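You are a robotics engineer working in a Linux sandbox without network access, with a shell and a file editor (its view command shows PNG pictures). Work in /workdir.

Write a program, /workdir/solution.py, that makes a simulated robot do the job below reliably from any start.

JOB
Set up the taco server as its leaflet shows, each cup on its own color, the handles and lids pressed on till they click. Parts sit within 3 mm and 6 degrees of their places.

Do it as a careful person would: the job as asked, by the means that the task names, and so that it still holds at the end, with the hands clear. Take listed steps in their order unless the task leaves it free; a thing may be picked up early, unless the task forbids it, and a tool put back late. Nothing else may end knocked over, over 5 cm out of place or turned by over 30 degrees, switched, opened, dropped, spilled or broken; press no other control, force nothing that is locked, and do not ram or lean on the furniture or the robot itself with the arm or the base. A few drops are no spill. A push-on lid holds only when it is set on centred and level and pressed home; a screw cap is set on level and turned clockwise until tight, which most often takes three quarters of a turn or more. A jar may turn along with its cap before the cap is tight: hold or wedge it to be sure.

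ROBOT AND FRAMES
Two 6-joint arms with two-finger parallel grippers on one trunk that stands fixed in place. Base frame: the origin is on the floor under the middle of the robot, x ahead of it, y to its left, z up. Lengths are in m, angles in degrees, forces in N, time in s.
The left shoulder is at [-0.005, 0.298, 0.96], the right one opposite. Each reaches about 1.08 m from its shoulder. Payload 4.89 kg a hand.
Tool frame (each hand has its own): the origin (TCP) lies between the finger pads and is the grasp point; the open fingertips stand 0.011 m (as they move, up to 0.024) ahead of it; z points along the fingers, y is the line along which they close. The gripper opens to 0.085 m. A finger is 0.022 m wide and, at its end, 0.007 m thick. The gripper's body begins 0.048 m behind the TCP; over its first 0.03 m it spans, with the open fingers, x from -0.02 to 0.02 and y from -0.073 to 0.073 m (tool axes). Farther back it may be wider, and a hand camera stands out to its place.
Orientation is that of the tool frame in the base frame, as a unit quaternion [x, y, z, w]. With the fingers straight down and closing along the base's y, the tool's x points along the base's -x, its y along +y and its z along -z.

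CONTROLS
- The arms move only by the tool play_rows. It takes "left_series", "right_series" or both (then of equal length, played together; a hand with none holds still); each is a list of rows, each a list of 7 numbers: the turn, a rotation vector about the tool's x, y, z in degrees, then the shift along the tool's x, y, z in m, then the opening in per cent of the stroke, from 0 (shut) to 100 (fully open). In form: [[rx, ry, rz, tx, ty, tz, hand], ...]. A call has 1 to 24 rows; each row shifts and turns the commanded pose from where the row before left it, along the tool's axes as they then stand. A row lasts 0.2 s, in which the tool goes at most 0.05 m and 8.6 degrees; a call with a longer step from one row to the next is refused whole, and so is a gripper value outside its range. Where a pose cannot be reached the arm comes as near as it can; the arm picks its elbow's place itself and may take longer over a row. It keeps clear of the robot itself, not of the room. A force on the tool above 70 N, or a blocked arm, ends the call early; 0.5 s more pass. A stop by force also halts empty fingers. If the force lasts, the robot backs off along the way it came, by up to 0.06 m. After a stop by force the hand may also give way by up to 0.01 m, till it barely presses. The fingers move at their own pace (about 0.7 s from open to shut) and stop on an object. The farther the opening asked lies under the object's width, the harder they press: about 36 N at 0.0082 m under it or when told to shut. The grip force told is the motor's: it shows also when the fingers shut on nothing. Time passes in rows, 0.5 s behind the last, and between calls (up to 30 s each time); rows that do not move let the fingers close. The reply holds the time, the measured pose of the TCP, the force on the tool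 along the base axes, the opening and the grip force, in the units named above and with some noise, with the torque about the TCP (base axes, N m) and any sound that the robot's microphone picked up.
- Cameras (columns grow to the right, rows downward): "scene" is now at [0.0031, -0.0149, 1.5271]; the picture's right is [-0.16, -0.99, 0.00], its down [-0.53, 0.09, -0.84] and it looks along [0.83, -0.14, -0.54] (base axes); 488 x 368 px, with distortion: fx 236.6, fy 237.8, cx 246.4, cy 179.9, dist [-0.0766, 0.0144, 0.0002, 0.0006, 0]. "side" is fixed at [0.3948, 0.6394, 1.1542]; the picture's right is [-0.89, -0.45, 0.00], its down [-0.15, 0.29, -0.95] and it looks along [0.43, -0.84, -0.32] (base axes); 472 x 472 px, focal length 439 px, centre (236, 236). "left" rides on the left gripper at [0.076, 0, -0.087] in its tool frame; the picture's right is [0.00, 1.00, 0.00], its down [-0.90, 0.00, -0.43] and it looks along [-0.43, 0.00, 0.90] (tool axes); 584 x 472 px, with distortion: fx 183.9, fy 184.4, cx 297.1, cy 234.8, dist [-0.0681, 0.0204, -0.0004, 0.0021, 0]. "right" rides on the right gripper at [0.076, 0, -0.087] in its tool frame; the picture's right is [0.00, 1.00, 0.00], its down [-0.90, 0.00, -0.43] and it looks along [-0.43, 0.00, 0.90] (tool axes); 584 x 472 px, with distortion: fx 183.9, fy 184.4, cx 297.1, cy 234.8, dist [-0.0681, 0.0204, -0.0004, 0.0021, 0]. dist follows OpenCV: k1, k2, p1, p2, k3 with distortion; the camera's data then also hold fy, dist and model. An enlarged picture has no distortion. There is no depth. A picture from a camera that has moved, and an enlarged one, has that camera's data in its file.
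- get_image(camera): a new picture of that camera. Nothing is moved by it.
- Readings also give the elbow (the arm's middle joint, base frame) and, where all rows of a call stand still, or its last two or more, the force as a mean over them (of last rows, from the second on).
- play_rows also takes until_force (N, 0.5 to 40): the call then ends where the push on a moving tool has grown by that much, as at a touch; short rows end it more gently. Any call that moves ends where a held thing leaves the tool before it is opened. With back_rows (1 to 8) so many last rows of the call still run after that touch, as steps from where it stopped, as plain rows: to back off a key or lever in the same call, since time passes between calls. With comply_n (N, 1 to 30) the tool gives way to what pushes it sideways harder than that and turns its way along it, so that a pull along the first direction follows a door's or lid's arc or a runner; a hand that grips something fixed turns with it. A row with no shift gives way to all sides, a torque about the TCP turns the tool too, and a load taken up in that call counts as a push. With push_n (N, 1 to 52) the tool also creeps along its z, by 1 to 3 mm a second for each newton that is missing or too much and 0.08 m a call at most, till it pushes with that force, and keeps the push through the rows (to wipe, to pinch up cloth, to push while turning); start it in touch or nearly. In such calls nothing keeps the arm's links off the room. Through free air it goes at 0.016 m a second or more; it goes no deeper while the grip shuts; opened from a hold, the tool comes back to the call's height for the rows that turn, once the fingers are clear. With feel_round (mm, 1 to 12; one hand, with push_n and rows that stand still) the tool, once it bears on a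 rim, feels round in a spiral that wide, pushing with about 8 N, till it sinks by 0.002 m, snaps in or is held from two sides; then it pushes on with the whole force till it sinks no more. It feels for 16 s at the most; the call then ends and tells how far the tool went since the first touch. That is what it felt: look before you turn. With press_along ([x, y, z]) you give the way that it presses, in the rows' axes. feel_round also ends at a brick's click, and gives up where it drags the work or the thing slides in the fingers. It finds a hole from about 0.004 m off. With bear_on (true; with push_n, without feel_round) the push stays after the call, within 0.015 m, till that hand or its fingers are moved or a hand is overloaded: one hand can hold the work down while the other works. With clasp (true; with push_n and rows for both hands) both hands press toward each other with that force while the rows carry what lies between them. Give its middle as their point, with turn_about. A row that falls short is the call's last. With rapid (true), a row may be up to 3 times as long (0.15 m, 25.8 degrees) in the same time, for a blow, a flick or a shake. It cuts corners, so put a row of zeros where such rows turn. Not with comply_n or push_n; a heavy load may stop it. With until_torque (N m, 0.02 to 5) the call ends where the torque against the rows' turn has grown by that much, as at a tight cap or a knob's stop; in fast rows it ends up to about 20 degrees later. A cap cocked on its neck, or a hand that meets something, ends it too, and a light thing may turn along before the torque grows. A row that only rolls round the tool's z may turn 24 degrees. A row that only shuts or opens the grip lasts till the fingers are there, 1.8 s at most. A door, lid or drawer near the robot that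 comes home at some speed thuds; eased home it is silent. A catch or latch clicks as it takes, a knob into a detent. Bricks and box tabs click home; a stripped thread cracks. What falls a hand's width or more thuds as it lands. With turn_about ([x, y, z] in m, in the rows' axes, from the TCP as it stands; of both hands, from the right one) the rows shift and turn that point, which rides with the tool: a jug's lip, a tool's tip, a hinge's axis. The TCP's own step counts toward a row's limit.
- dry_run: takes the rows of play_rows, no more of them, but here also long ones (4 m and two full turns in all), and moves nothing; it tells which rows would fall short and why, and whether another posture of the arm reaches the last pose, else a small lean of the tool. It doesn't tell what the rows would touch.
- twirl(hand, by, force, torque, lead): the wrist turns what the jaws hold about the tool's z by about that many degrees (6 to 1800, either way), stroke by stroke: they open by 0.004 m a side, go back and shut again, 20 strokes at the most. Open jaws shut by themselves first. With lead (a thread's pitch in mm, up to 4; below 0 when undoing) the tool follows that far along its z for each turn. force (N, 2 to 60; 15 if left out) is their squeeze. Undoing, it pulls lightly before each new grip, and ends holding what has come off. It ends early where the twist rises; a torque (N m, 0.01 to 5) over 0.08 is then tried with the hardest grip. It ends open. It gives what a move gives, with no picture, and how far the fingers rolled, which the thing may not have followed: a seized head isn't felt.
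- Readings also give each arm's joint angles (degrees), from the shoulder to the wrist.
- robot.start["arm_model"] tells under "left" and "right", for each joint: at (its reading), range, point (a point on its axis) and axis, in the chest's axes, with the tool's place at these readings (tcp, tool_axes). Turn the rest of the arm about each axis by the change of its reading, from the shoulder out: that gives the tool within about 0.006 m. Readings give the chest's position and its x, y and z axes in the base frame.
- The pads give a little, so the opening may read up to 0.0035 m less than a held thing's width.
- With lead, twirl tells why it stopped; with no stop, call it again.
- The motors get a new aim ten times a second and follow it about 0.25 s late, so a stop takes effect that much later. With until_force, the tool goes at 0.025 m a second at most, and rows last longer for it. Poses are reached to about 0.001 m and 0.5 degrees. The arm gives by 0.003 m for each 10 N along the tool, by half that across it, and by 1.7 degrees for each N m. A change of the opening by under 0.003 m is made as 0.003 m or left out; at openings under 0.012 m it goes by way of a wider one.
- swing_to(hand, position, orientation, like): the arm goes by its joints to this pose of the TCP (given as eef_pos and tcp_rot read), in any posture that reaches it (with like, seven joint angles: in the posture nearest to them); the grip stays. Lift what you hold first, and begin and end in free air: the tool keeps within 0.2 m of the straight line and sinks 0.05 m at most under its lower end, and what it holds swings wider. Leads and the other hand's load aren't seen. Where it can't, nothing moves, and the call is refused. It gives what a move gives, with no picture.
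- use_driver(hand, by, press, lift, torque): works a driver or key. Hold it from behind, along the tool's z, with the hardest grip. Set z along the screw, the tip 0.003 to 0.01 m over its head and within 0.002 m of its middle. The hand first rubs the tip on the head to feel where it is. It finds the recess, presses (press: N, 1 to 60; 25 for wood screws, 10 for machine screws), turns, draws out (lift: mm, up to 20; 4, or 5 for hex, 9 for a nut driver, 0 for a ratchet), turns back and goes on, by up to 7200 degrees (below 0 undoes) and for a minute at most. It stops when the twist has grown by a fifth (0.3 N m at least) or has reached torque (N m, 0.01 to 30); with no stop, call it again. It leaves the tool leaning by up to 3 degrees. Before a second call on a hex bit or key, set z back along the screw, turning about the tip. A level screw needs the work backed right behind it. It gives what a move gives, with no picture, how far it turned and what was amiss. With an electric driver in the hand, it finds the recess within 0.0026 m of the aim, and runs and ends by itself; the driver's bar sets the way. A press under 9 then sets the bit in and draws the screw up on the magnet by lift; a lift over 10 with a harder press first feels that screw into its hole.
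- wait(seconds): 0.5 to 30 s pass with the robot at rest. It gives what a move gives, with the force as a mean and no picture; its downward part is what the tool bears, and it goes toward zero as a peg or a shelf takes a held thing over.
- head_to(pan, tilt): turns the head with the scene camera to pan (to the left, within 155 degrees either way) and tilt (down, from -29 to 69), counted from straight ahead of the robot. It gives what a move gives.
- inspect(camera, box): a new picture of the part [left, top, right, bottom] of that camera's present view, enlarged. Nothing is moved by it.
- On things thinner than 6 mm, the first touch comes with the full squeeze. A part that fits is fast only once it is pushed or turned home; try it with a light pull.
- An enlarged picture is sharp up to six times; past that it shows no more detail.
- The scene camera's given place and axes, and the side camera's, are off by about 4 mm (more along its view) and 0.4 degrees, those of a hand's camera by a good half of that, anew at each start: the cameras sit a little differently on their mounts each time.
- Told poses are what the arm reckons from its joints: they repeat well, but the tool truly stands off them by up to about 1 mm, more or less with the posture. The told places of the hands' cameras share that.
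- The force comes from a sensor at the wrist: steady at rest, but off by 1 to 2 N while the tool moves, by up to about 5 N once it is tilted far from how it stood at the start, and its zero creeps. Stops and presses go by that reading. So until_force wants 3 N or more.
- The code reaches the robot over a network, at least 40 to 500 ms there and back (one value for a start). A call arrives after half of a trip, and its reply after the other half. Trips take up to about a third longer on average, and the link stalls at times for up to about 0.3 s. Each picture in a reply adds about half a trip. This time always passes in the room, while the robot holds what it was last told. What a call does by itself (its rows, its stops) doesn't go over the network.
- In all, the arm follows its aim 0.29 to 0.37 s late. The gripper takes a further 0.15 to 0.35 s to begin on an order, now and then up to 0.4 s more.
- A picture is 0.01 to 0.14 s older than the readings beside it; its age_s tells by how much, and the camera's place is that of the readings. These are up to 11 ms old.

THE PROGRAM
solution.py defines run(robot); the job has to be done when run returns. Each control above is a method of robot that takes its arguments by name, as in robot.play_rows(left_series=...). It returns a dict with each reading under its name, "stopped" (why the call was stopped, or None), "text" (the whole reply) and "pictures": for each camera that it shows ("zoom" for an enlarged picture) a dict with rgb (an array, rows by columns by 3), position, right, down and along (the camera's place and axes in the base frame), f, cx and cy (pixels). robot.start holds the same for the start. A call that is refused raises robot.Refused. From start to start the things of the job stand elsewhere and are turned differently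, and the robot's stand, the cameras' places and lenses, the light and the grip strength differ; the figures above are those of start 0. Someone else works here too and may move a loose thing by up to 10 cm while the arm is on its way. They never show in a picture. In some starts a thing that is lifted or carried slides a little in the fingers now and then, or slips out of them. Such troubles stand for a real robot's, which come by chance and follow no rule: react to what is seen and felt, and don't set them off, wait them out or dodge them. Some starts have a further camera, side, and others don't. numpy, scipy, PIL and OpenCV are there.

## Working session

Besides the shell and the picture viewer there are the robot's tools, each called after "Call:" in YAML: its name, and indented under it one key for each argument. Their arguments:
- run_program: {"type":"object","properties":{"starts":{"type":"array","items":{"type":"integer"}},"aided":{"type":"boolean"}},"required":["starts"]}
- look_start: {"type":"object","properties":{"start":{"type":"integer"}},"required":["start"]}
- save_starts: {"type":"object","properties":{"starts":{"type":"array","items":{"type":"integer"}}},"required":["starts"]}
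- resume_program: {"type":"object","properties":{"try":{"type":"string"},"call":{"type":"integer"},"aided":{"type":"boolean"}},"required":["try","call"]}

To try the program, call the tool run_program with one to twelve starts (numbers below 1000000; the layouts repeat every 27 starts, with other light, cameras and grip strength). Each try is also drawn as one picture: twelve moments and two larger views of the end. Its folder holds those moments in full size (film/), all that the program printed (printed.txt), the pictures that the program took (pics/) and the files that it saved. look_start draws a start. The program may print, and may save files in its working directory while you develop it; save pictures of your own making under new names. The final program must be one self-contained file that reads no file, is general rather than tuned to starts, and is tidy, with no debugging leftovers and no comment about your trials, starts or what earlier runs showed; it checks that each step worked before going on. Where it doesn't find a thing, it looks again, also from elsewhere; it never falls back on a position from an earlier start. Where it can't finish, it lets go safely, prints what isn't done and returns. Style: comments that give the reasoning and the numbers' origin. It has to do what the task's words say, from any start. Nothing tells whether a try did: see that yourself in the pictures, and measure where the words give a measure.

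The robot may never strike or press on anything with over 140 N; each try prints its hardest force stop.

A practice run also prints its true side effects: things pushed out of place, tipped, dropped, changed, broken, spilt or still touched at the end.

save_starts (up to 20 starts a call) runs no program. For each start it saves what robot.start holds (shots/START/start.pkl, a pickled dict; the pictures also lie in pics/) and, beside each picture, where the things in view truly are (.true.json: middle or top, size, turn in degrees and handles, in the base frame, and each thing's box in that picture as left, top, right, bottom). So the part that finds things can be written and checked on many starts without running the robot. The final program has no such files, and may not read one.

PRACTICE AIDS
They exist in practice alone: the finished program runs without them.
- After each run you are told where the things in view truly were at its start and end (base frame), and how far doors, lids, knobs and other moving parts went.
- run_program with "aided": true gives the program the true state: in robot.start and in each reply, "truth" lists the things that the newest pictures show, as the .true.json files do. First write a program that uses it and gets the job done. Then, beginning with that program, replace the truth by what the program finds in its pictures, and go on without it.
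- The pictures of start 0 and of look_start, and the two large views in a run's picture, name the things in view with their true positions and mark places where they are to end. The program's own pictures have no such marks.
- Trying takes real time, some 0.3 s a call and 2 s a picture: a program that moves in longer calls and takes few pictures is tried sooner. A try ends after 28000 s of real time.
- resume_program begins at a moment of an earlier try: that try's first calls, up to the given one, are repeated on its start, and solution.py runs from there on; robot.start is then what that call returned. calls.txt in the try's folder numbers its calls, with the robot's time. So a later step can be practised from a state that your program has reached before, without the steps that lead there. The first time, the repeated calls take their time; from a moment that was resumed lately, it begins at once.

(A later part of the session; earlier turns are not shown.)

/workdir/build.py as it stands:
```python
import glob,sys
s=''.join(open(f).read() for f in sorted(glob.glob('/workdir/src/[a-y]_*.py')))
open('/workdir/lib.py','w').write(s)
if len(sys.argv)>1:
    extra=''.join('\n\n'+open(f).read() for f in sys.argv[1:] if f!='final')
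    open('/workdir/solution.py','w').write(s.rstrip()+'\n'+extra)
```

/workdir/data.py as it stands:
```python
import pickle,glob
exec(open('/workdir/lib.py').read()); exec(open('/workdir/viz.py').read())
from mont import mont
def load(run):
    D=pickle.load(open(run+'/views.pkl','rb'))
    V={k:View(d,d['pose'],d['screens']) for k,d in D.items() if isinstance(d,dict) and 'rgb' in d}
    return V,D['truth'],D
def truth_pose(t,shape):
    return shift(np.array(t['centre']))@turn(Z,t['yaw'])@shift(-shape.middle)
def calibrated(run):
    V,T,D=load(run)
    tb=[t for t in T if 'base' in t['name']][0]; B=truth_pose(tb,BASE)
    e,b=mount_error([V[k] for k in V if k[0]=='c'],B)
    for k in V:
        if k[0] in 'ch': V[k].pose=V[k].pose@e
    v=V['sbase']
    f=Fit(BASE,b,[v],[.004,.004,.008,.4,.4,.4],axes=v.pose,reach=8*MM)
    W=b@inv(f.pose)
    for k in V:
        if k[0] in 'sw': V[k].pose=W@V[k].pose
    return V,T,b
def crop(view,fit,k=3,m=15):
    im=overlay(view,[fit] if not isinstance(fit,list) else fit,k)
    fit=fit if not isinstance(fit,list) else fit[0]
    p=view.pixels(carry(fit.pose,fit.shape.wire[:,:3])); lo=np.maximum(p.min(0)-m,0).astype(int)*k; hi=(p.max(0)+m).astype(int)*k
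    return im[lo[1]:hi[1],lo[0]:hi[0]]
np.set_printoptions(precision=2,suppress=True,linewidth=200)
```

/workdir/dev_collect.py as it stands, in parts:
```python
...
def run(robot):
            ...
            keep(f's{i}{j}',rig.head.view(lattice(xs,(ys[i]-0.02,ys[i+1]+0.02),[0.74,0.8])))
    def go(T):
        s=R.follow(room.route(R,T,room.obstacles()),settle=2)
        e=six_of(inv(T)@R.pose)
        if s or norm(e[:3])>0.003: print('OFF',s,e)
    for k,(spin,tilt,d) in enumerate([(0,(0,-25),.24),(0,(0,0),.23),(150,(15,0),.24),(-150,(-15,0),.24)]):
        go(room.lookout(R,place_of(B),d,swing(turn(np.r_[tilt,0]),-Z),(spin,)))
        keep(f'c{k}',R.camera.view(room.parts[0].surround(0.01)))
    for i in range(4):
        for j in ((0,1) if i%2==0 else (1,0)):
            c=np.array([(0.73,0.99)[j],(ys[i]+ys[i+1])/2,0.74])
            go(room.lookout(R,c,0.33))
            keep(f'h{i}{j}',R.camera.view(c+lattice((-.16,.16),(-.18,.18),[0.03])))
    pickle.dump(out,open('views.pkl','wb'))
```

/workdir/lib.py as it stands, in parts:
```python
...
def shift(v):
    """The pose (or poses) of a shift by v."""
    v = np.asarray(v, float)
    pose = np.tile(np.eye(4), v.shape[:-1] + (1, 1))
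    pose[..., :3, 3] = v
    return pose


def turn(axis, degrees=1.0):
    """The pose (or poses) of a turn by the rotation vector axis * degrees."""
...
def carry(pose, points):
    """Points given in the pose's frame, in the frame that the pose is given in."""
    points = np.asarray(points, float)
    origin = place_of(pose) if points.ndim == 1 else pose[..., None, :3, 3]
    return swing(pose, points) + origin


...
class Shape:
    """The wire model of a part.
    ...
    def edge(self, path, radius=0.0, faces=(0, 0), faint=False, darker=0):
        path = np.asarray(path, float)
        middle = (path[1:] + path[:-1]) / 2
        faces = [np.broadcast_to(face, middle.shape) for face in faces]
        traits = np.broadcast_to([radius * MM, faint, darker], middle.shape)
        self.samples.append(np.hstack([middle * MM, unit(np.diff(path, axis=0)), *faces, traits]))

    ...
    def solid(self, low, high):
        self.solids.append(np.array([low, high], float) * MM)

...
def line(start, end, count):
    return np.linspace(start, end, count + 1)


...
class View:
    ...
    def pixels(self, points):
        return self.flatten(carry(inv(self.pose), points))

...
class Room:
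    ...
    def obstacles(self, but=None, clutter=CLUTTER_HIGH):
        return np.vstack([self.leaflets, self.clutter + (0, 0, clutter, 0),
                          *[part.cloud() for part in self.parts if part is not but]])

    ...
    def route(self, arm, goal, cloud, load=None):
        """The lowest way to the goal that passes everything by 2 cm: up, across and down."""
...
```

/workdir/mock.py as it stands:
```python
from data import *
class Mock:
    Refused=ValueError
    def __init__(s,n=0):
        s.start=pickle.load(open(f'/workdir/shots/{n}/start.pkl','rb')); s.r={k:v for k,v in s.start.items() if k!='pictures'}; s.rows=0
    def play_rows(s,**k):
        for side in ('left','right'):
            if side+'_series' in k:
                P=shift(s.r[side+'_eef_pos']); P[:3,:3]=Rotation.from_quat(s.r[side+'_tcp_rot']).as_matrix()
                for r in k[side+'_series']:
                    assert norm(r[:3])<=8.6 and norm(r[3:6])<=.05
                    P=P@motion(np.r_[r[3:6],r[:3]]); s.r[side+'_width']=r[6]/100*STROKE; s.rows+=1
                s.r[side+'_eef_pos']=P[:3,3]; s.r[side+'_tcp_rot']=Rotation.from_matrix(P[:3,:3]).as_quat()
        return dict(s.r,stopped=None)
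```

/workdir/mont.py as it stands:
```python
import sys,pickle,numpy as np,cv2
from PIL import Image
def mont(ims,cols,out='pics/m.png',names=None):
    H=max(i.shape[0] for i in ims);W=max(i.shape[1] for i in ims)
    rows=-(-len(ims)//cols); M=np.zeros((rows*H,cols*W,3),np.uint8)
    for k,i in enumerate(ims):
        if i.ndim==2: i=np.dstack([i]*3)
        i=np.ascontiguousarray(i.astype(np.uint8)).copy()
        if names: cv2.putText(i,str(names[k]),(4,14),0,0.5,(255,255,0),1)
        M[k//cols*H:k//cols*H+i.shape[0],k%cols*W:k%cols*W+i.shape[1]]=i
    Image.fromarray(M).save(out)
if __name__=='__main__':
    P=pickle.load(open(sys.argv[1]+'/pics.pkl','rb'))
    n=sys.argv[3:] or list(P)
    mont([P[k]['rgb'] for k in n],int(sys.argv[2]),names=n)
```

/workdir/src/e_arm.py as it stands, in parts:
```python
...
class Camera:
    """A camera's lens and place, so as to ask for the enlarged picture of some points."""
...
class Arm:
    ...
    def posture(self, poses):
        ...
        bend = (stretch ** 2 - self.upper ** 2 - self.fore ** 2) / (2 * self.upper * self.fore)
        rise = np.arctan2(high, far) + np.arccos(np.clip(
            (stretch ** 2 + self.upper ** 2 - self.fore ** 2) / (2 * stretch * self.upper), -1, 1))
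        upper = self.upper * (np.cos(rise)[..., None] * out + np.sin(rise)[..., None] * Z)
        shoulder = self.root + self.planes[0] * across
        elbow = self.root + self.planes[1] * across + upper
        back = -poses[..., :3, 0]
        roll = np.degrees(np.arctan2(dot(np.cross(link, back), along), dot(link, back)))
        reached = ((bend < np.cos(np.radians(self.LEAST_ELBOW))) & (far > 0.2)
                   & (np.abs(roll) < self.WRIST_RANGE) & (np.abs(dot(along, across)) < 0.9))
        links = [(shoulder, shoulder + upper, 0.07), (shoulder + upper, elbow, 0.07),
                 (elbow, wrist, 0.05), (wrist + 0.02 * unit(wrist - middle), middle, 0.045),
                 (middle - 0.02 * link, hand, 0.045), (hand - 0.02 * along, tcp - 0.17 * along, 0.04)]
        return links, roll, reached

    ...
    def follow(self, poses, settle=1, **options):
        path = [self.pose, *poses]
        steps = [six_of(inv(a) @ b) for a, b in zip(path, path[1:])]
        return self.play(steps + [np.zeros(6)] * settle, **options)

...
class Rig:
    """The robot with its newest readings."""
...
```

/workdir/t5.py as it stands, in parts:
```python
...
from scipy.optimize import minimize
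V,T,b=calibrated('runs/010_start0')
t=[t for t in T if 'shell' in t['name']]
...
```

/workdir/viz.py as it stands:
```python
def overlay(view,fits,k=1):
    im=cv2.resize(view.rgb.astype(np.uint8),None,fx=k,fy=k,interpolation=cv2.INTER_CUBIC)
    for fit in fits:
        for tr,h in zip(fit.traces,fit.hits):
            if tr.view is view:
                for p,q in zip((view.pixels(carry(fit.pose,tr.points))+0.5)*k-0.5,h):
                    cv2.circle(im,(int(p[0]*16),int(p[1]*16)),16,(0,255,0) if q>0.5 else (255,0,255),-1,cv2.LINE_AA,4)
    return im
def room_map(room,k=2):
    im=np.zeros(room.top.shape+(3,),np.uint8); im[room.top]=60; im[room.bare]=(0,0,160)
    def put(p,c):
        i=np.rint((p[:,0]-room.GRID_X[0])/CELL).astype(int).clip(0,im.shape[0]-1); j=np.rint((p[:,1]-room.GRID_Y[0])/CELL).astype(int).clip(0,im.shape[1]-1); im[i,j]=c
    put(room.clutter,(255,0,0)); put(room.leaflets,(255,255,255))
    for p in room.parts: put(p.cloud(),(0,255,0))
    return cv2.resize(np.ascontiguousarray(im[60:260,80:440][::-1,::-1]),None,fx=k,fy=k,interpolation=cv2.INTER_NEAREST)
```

```bash
cd /workdir; sed -i 's/(far > 0.2)/(far > 0.1)/' src/e_arm.py; python3 - <<'E'
s=open('dev_collect.py').read()
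s=s.replace("""    def go(T):
        s=R.follow(room.route(R,T,room.obstacles()),settle=2)
""","""    def go(T):
        try: s=R.follow(room.route(R,T,room.obstacles()),settle=2)
        except Setback: print('noway'); return
""")
open('dev_collect.py','w').write(s)
E
python3 build.py dev_collect.py; cat > t11.py <<'E'
from mock import *
import json
exec(open('dev_collect.py').read().replace("pickle.dump","len").replace("(out,open('views.pkl','wb'))","(out)"))
V,T,D=load('runs/010_start0')
Camera.view=lambda s,p:V['wide']; Rig.face=lambda s,p:0
for n in (1,5,12,13):
    m=Mock(n); m.start['truth']=json.load(open(glob.glob(f'shots/{n}/pics/*scene.true.json')[0]))['things']
    run(m); print(n,m.rows)
E
python3 t11.py 2>&1 | tail -12
```

```text
1 237
5 237
12 240
13 237
```

Call:
run_program:
  starts: [1,2,7,9,11,13,17]
  aided: true

```text
start 1: the program ran to its end; ended at 69 s after 41 calls; force stops 0; side effects: none; picture: runs/013_start1/film.png
truly, at the start (base frame, m): taco server base middle [0.742, -0.315, 0.75], turned -91.0 degrees; rack divider middle [0.685, 0.028, 0.77], turned -78.0 degrees; rack divider middle [0.693, -0.007, 0.77], turned -78.0 degrees; rack divider middle [0.7, -0.042, 0.77], turned -78.0 degrees; rack divider middle [0.707, -0.078, 0.77], turned -78.0 degrees; taco shell middle [0.912, 0.08, 0.767], turned -99.0 degrees; taco shell middle [0.908, -0.053, 0.775], turned -85.0 degrees; taco shell middle [0.913, -0.107, 0.775], turned -85.0 degrees; tie rod middle [0.896, -0.359, 0.766], turned 177.0 degrees; guacamole cup middle [0.742, -0.655, 0.759], turned 15.0 degrees; dip spoon middle [0.933, -0.421, 0.79], turned -93.0 degrees; salsa cup middle [1.106, -0.61, 0.759], turned -35.0 degrees; dip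 spoon middle [0.931, -0.456, 0.79], turned -93.0 degrees; sour cream cup middle [1.051, -0.734, 0.759], turned 152.0 degrees; dip spoon middle [0.93, -0.491, 0.79], turned -93.0 degrees; carrying handle middle [0.942, -0.247, 0.771], turned -3.0 degrees
truly, at the end (base frame, m): taco server base middle [0.742, -0.315, 0.75], turned -91.0 degrees; rack divider middle [0.685, 0.028, 0.77], turned -78.0 degrees; rack divider middle [0.693, -0.007, 0.77], turned -78.0 degrees; rack divider middle [0.7, -0.042, 0.77], turned -78.0 degrees; rack divider middle [0.707, -0.078, 0.77], turned -78.0 degrees; taco shell middle [0.912, 0.08, 0.767], turned -99.0 degrees; taco shell middle [0.908, -0.053, 0.775], turned -85.0 degrees; taco shell middle [0.913, -0.107, 0.775], turned -85.0 degrees; tie rod middle [0.896, -0.359, 0.766], turned 177.0 degrees; guacamole cup middle [0.742, -0.655, 0.759], turned 15.0 degrees; dip spoon middle [0.933, -0.421, 0.79], turned -93.0 degrees; salsa cup middle [1.106, -0.61, 0.759], turned -35.0 degrees; dip spoon middle [0.931, -0.456, 0.79], turned -93.0 degrees; sour cream cup middle [1.051, -0.734, 0.759], turned 152.0 degrees; dip spoon middle [0.93, -0.491, 0.79], turned -93.0 degrees; carrying handle middle [0.942, -0.247, 0.771], turned -3.0 degrees

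start 2: the program ran to its end; ended at 66 s after 41 calls; force stops 0; side effects: none; picture: runs/013_start2/film.png
truly, at the start (base frame, m): taco server base middle [0.754, -0.328, 0.75], turned -89.0 degrees; rack divider middle [0.696, -0.011, 0.77], turned -86.0 degrees; rack divider middle [0.698, -0.047, 0.77], turned -86.0 degrees; rack divider middle [0.701, -0.083, 0.77], turned -86.0 degrees; rack divider middle [0.703, -0.119, 0.77], turned -86.0 degrees; taco shell middle [0.918, 0.012, 0.775], turned -124.0 degrees; taco shell middle [0.888, -0.033, 0.775], turned -124.0 degrees; taco shell middle [0.858, -0.077, 0.775], turned -124.0 degrees; tie rod middle [0.892, -0.338, 0.766], turned -179.0 degrees; guacamole cup middle [0.644, -0.705, 0.759], turned -72.0 degrees; dip spoon middle [0.932, -0.398, 0.79], turned -90.0 degrees; salsa cup middle [0.923, -0.534, 0.759], turned 98.0 degrees; dip spoon middle [0.933, -0.433, 0.79], turned -90.0 degrees; sour cream cup middle [0.756, -0.652, 0.759], turned 0.0 degrees; dip spoon middle [0.933, -0.468, 0.79], turned -90.0 degrees; carrying handle middle [0.978, -0.263, 0.747], turned -176.0 degrees
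truly, at the end (base frame, m): taco server base middle [0.754, -0.328, 0.75], turned -89.0 degrees; rack divider middle [0.696, -0.011, 0.77], turned -86.0 degrees; rack divider middle [0.698, -0.047, 0.77], turned -86.0 degrees; rack divider middle [0.701, -0.083, 0.77], turned -86.0 degrees; rack divider middle [0.703, -0.119, 0.77], turned -86.0 degrees; taco shell middle [0.918, 0.012, 0.775], turned -124.0 degrees; taco shell middle [0.888, -0.033, 0.775], turned -124.0 degrees; taco shell middle [0.858, -0.077, 0.775], turned -124.0 degrees; tie rod middle [0.892, -0.338, 0.766], turned -179.0 degrees; guacamole cup middle [0.644, -0.705, 0.759], turned -72.0 degrees; dip spoon middle [0.932, -0.398, 0.79], turned -90.0 degrees; salsa cup middle [0.923, -0.534, 0.759], turned 98.0 degrees; dip spoon middle [0.933, -0.433, 0.79], turned -90.0 degrees; sour cream cup middle [0.756, -0.652, 0.759], turned 0.0 degrees; dip spoon middle [0.933, -0.468, 0.79], turned -90.0 degrees; carrying handle middle [0.978, -0.263, 0.747], turned -176.0 degrees

start 7: the program ran to its end; ended at 60 s after 41 calls; force stops 0; side effects: none; picture: runs/013_start7/film.png
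truly, at the start (base frame, m): taco server base middle [0.765, -0.33, 0.75], turned -90.0 degrees; rack divider middle [0.704, -0.013, 0.77], turned -87.0 degrees; rack divider middle [0.706, -0.049, 0.77], turned -87.0 degrees; rack divider middle [0.709, -0.085, 0.77], turned -87.0 degrees; rack divider middle [0.711, -0.121, 0.77], turned -87.0 degrees; taco shell middle [0.72, 0.057, 0.767], turned -100.0 degrees; taco shell middle [0.882, -0.064, 0.775], turned -93.0 degrees; taco shell middle [0.879, -0.118, 0.775], turned -93.0 degrees; tie rod middle [0.922, -0.388, 0.766], turned -173.0 degrees; guacamole cup middle [0.673, -0.688, 0.759], turned -71.0 degrees; dip spoon middle [0.969, -0.442, 0.79], turned -83.0 degrees; salsa cup middle [0.816, -0.601, 0.759], turned -42.0 degrees; dip spoon middle [0.974, -0.477, 0.79], turned -83.0 degrees; sour cream cup middle [0.819, -0.728, 0.759], turned 79.0 degrees; dip spoon middle [0.978, -0.512, 0.79], turned -83.0 degrees; carrying handle middle [1.062, -0.111, 0.747], turned 92.0 degrees
truly, at the end (base frame, m): taco server base middle [0.765, -0.33, 0.75], turned -90.0 degrees; rack divider middle [0.704, -0.013, 0.77], turned -87.0 degrees; rack divider middle [0.706, -0.049, 0.77], turned -87.0 degrees; rack divider middle [0.709, -0.085, 0.77], turned -87.0 degrees; rack divider middle [0.711, -0.121, 0.77], turned -87.0 degrees; taco shell middle [0.72, 0.057, 0.767], turned -100.0 degrees; taco shell middle [0.882, -0.064, 0.775], turned -93.0 degrees; taco shell middle [0.879, -0.118, 0.775], turned -93.0 degrees; tie rod middle [0.922, -0.388, 0.766], turned -173.0 degrees; guacamole cup middle [0.673, -0.688, 0.759], turned -71.0 degrees; dip spoon middle [0.969, -0.442, 0.79], turned -83.0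 degrees; salsa cup middle [0.816, -0.601, 0.759], turned -42.0 degrees; dip spoon middle [0.974, -0.477, 0.79], turned -83.0 degrees; sour cream cup middle [0.819, -0.728, 0.759], turned 79.0 degrees; dip spoon middle [0.978, -0.512, 0.79], turned -83.0 degrees; carrying handle middle [1.062, -0.111, 0.747], turned 92.0 degrees

start 9: the program ran to its end; ended at 69 s after 40 calls; force stops 0; side effects: none; picture: runs/013_start9/film.png
truly, at the start (base frame, m): taco server base middle [0.743, -0.318, 0.75], turned -94.0 degrees; rack divider middle [0.738, 0.007, 0.77], turned -107.0 degrees; rack divider middle [0.728, -0.027, 0.77], turned -107.0 degrees; rack divider middle [0.718, -0.061, 0.77], turned -107.0 degrees; rack divider middle [0.707, -0.096, 0.77], turned -107.0 degrees; taco shell middle [0.944, 0.079, 0.767], turned -41.0 degrees; taco shell middle [0.892, -0.055, 0.775], turned -90.0 degrees; taco shell middle [0.892, -0.109, 0.775], turned -90.0 degrees; tie rod middle [0.929, -0.347, 0.766], turned -179.0 degrees; guacamole cup middle [0.691, -0.671, 0.759], turned -34.0 degrees; dip spoon middle [0.971, -0.406, 0.79], turned -89.0 degrees; salsa cup middle [0.916, -0.576, 0.759], turned -72.0 degrees; dip spoon middle [0.972, -0.441, 0.79], turned -89.0 degrees; sour cream cup middle [0.803, -0.641, 0.759], turned -177.0 degrees; dip spoon middle [0.973, -0.476, 0.79], turned -89.0 degrees; carrying handle middle [0.894, -0.188, 0.747], turned 168.0 degrees
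truly, at the end (base frame, m): taco server base middle [0.743, -0.318, 0.75], turned -94.0 degrees; rack divider middle [0.738, 0.007, 0.77], turned -107.0 degrees; rack divider middle [0.728, -0.027, 0.77], turned -107.0 degrees; rack divider middle [0.718, -0.061, 0.77], turned -107.0 degrees; rack divider middle [0.707, -0.096, 0.77], turned -107.0 degrees; taco shell middle [0.944, 0.079, 0.767], turned -41.0 degrees; taco shell middle [0.892, -0.055, 0.775], turned -90.0 degrees; taco shell middle [0.892, -0.109, 0.775], turned -90.0 degrees; tie rod middle [0.929, -0.347, 0.766], turned -179.0 degrees; guacamole cup middle [0.691, -0.671, 0.759], turned -34.0 degrees; dip spoon middle [0.971, -0.406, 0.79], turned -89.0 degrees; salsa cup middle [0.916, -0.576, 0.759], turned -72.0 degrees; dip spoon middle [0.972, -0.441, 0.79], turned -89.0 degrees; sour cream cup middle [0.803, -0.641, 0.759], turned -177.0 degrees; dip spoon middle [0.973, -0.476, 0.79], turned -89.0 degrees; carrying handle middle [0.894, -0.188, 0.747], turned 168.0 degrees

start 11: the program ran to its end; ended at 63 s after 40 calls; force stops 0; side effects: none; picture: runs/013_start11/film.png
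truly, at the start (base frame, m): taco server base middle [0.763, -0.368, 0.75], turned -86.0 degrees; rack divider middle [0.723, -0.042, 0.77], turned -104.0 degrees; rack divider middle [0.715, -0.077, 0.77], turned -104.0 degrees; rack divider middle [0.706, -0.112, 0.77], turned -104.0 degrees; rack divider middle [0.697, -0.147, 0.77], turned -104.0 degrees; taco shell middle [0.973, 0.008, 0.767], turned -175.0 degrees; taco shell middle [0.881, -0.096, 0.775], turned -82.0 degrees; taco shell middle [0.889, -0.149, 0.775], turned -82.0 degrees; tie rod middle [0.908, -0.39, 0.766], turned -180.0 degrees; guacamole cup middle [0.787, -0.593, 0.759], turned -88.0 degrees; dip spoon middle [0.948, -0.45, 0.79], turned -90.0 degrees; salsa cup middle [0.96, -0.593, 0.759], turned -7.0 degrees; dip spoon middle [0.948, -0.485, 0.79], turned -90.0 degrees; sour cream cup middle [1.068, -0.669, 0.759], turned 134.0 degrees; dip spoon middle [0.948, -0.52, 0.79], turned -90.0 degrees; carrying handle middle [0.976, -0.232, 0.747], turned 30.0 degrees
truly, at the end (base frame, m): taco server base middle [0.763, -0.368, 0.75], turned -86.0 degrees; rack divider middle [0.723, -0.042, 0.77], turned -104.0 degrees; rack divider middle [0.715, -0.077, 0.77], turned -104.0 degrees; rack divider middle [0.706, -0.112, 0.77], turned -104.0 degrees; rack divider middle [0.697, -0.147, 0.77], turned -104.0 degrees; taco shell middle [0.973, 0.008, 0.767], turned -175.0 degrees; taco shell middle [0.881, -0.096, 0.775], turned -82.0 degrees; taco shell middle [0.889, -0.149, 0.775], turned -82.0 degrees; tie rod middle [0.908, -0.39, 0.766], turned -180.0 degrees; guacamole cup middle [0.787, -0.593, 0.759], turned -88.0 degrees; dip spoon middle [0.948, -0.45, 0.79], turned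 -90.0 degrees; salsa cup middle [0.96, -0.593, 0.759], turned -7.0 degrees; dip spoon middle [0.948, -0.485, 0.79], turned -90.0 degrees; sour cream cup middle [1.068, -0.669, 0.759], turned 134.0 degrees; dip spoon middle [0.948, -0.52, 0.79], turned -90.0 degrees; carrying handle middle [0.976, -0.232, 0.747], turned 30.0 degrees

start 13: the program ran to its end; ended at 62 s after 40 calls; force stops 0; side effects: none; picture: runs/013_start13/film.png
truly, at the start (base frame, m): taco server base middle [0.716, -0.31, 0.75], turned 90.0 degrees; rack divider middle [0.732, 0.019, 0.77], turned -93.0 degrees; rack divider middle [0.73, -0.017, 0.77], turned -93.0 degrees; rack divider middle [0.728, -0.053, 0.77], turned -93.0 degrees; rack divider middle [0.726, -0.089, 0.77], turned -93.0 degrees; taco shell middle [0.884, 0.077, 0.767], turned 95.0 degrees; taco shell middle [0.892, -0.045, 0.775], turned -83.0 degrees; taco shell middle [0.898, -0.099, 0.775], turned -83.0 degrees; tie rod middle [0.908, -0.34, 0.766], turned -180.0 degrees; guacamole cup middle [0.655, -0.585, 0.759], turned 83.0 degrees; dip spoon middle [0.948, -0.4, 0.79], turned -90.0 degrees; salsa cup middle [0.948, -0.606, 0.759], turned -176.0 degrees; dip spoon middle [0.948, -0.435, 0.79], turned -90.0 degrees; sour cream cup middle [0.817, -0.532, 0.759], turned 172.0 degrees; dip spoon middle [0.948, -0.47, 0.79], turned -90.0 degrees; carrying handle middle [0.971, -0.194, 0.769], turned 28.0 degrees
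truly, at the end (base frame, m): taco server base middle [0.716, -0.31, 0.75], turned 90.0 degrees; rack divider middle [0.732, 0.019, 0.77], turned -93.0 degrees; rack divider middle [0.73, -0.017, 0.77], turned -93.0 degrees; rack divider middle [0.728, -0.053, 0.77], turned -93.0 degrees; rack divider middle [0.726, -0.089, 0.77], turned -93.0 degrees; taco shell middle [0.884, 0.077, 0.767], turned 95.0 degrees; taco shell middle [0.892, -0.045, 0.775], turned -83.0 degrees; taco shell middle [0.898, -0.099, 0.775], turned -83.0 degrees; tie rod middle [0.908, -0.34, 0.766], turned -180.0 degrees; guacamole cup middle [0.655, -0.585, 0.759], turned 83.0 degrees; dip spoon middle [0.948, -0.4, 0.79], turned -90.0 degrees; salsa cup middle [0.948, -0.606, 0.759], turned -176.0 degrees; dip spoon middle [0.948, -0.435, 0.79], turned -90.0 degrees; sour cream cup middle [0.817, -0.532, 0.759], turned 172.0 degrees; dip spoon middle [0.948, -0.47, 0.79], turned -90.0 degrees; carrying handle middle [0.971, -0.194, 0.769], turned 28.0 degrees

start 17: the program ran to its end; ended at 65 s after 41 calls; force stops 0; side effects: none; picture: runs/013_start17/film.png
truly, at the start (base frame, m): taco server base middle [0.728, -0.323, 0.75], turned -95.0 degrees; rack divider middle [0.716, 0.009, 0.77], turned -94.0 degrees; rack divider middle [0.714, -0.026, 0.77], turned -94.0 degrees; rack divider middle [0.711, -0.062, 0.77], turned -94.0 degrees; rack divider middle [0.709, -0.098, 0.77], turned -94.0 degrees; taco shell middle [0.873, 0.01, 0.775], turned -89.0 degrees; taco shell middle [0.874, -0.044, 0.775], turned -89.0 degrees; taco shell middle [0.874, -0.098, 0.775], turned -89.0 degrees; tie rod middle [0.908, -0.34, 0.766], turned -180.0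 degrees; guacamole cup middle [0.865, -0.635, 0.759], turned 88.0 degrees; dip spoon middle [0.948, -0.4, 0.79], turned -90.0 degrees; salsa cup middle [0.671, -0.591, 0.759], turned -16.0 degrees; dip spoon middle [0.948, -0.435, 0.79], turned -90.0 degrees; sour cream cup middle [0.981, -0.546, 0.759], turned -136.0 degrees; dip spoon middle [0.948, -0.47, 0.79], turned -90.0 degrees; carrying handle middle [1.006, -0.114, 0.747], turned -164.0 degrees
truly, at the end (base frame, m): taco server base middle [0.728, -0.323, 0.75], turned -95.0 degrees; rack divider middle [0.716, 0.009, 0.77], turned -94.0 degrees; rack divider middle [0.714, -0.026, 0.77], turned -94.0 degrees; rack divider middle [0.711, -0.062, 0.77], turned -94.0 degrees; rack divider middle [0.709, -0.098, 0.77], turned -94.0 degrees; taco shell middle [0.873, 0.01, 0.775], turned -89.0 degrees; taco shell middle [0.874, -0.044, 0.775], turned -89.0 degrees; taco shell middle [0.874, -0.098, 0.775], turned -89.0 degrees; tie rod middle [0.908, -0.34, 0.766], turned -180.0 degrees; guacamole cup middle [0.865, -0.635, 0.759], turned 88.0 degrees; dip spoon middle [0.948, -0.4, 0.79], turned -90.0 degrees; salsa cup middle [0.671, -0.591, 0.759], turned -16.0 degrees; dip spoon middle [0.948, -0.435, 0.79], turned -90.0 degrees; sour cream cup middle [0.981, -0.546, 0.759], turned -136.0 degrees; dip spoon middle [0.948, -0.47, 0.79], turned -90.0 degrees; carrying handle middle [1.006, -0.114, 0.747], turned -164.0 degrees
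```

```bash
cd /workdir; rm -rf runs/012*; python3 -c "
from data import *
R=sorted(glob.glob('runs/013*'))+['runs/010_start0']
ims=[]
for r in R:
    V,T,D=load(r); v=V['wide']; p=v.pixels(np.array([.95,-.2,.8])).astype(int)
    ims.append(cv2.resize(v.rgb[max(p[1]-90,0):p[1]+90,max(p[0]-200,0):p[0]+180],None,fx=2,fy=2,interpolation=cv2.INTER_CUBIC).clip(0,255))
mont(ims,2,names=R)"
```

```text
(no output)
```

View /workdir/pics/m.png

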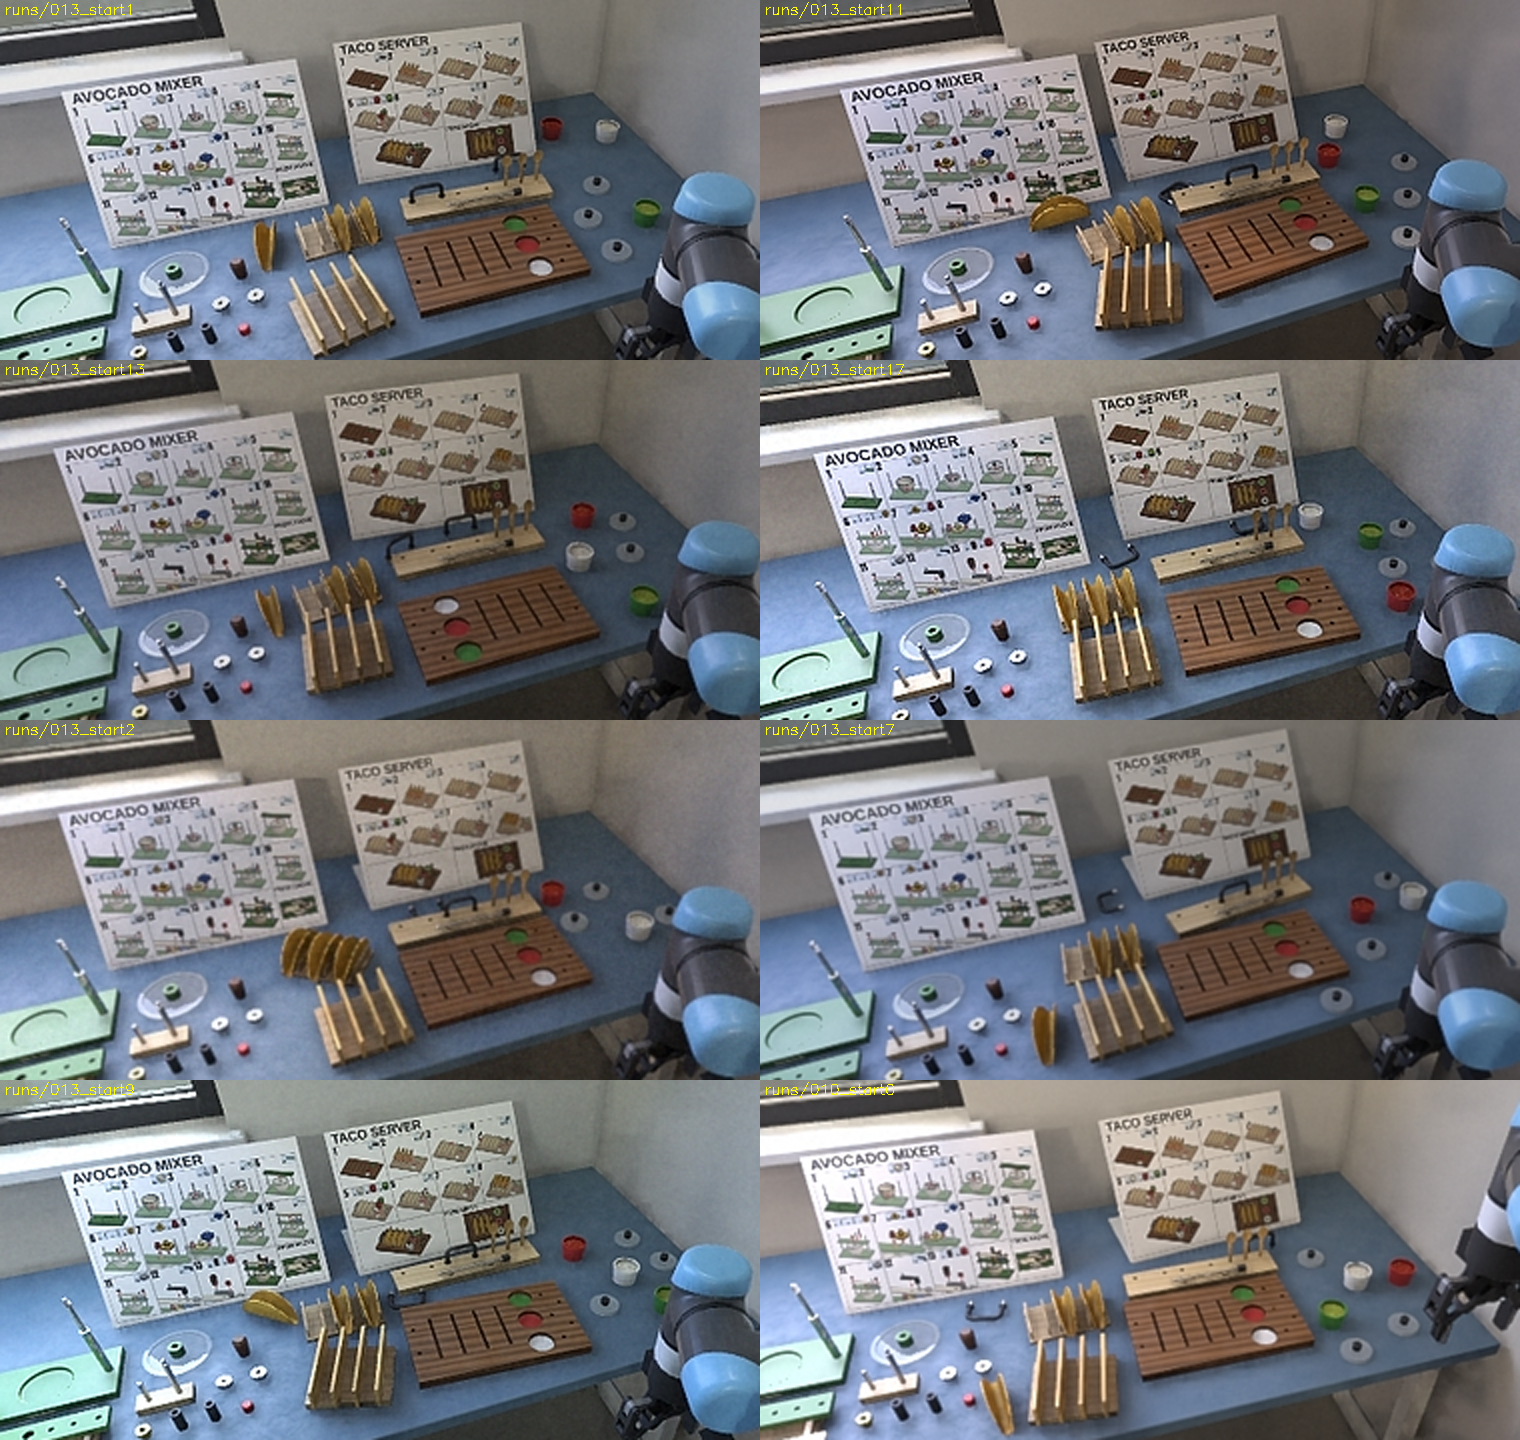

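```bash
cd /workdir; cat > t12.py <<'E'
from data import *
from scipy.optimize import minimize
def make(p):
    w,h=p; s=Shape('l'); c=[(0,-w/2,0),(0,w/2,0),(0,w/2,h),(0,-w/2,h)]
    for i in range(4): s.edge(line(c[i],c[(i+1)%4],20))
    s.solid((0,-w/2,0),(2,w/2,h)); return s
for run,o,cs in [('runs/013_start1',(0,0),[[(108,248),(329,203),(302,61),(62,93)],[(359,184),(536,153),(520,23),(333,43)]]),('runs/013_start9',(0,1080),[[(108,1330),(331,1281),(299,1137),(61,1173)],[(368,1263),(541,1227),(513,1101),(331,1132)]])]:
  V,T,b=calibrated(run); v=V['wide']; V0=load(run)[0]['wide']; p=V0.pixels(np.array([.95,-.2,.8])).astype(int); off=np.array([max(p[0]-200,0),max(p[1]-90,0)])
  for c in cs:
    px=(np.array(c)-o)/2+off-.25
    def pose(q): return shift([q[0],q[1],.741])@turn(Z,q[2])@turn(Y,q[3])
    r=least_squares(lambda q:(v.pixels(carry(pose(q),[(0,q[4]/2,0),(0,-q[4]/2,0),(0,-q[4]/2,q[5]),(0,q[4]/2,q[5])]))-px).ravel(),[1,0,0,20,.4,.3])
    print(r.x*[1e3,1e3,1,1,1e3,1e3],abs(r.fun).max())
E
python3 t12.py
```

```text
[1023.13  160.72   -1.59   31.    433.38  297.45] 1.0359998473109329
[1057.19 -335.96   -3.45   30.32  420.49  301.08] 0.41171832617413884
[1014.11  162.07   -0.59   34.68  434.59  303.6 ] 0.6633812869230269
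[1047.79 -348.76    1.04   39.16  425.82  298.2 ] 0.9398462407661725
```

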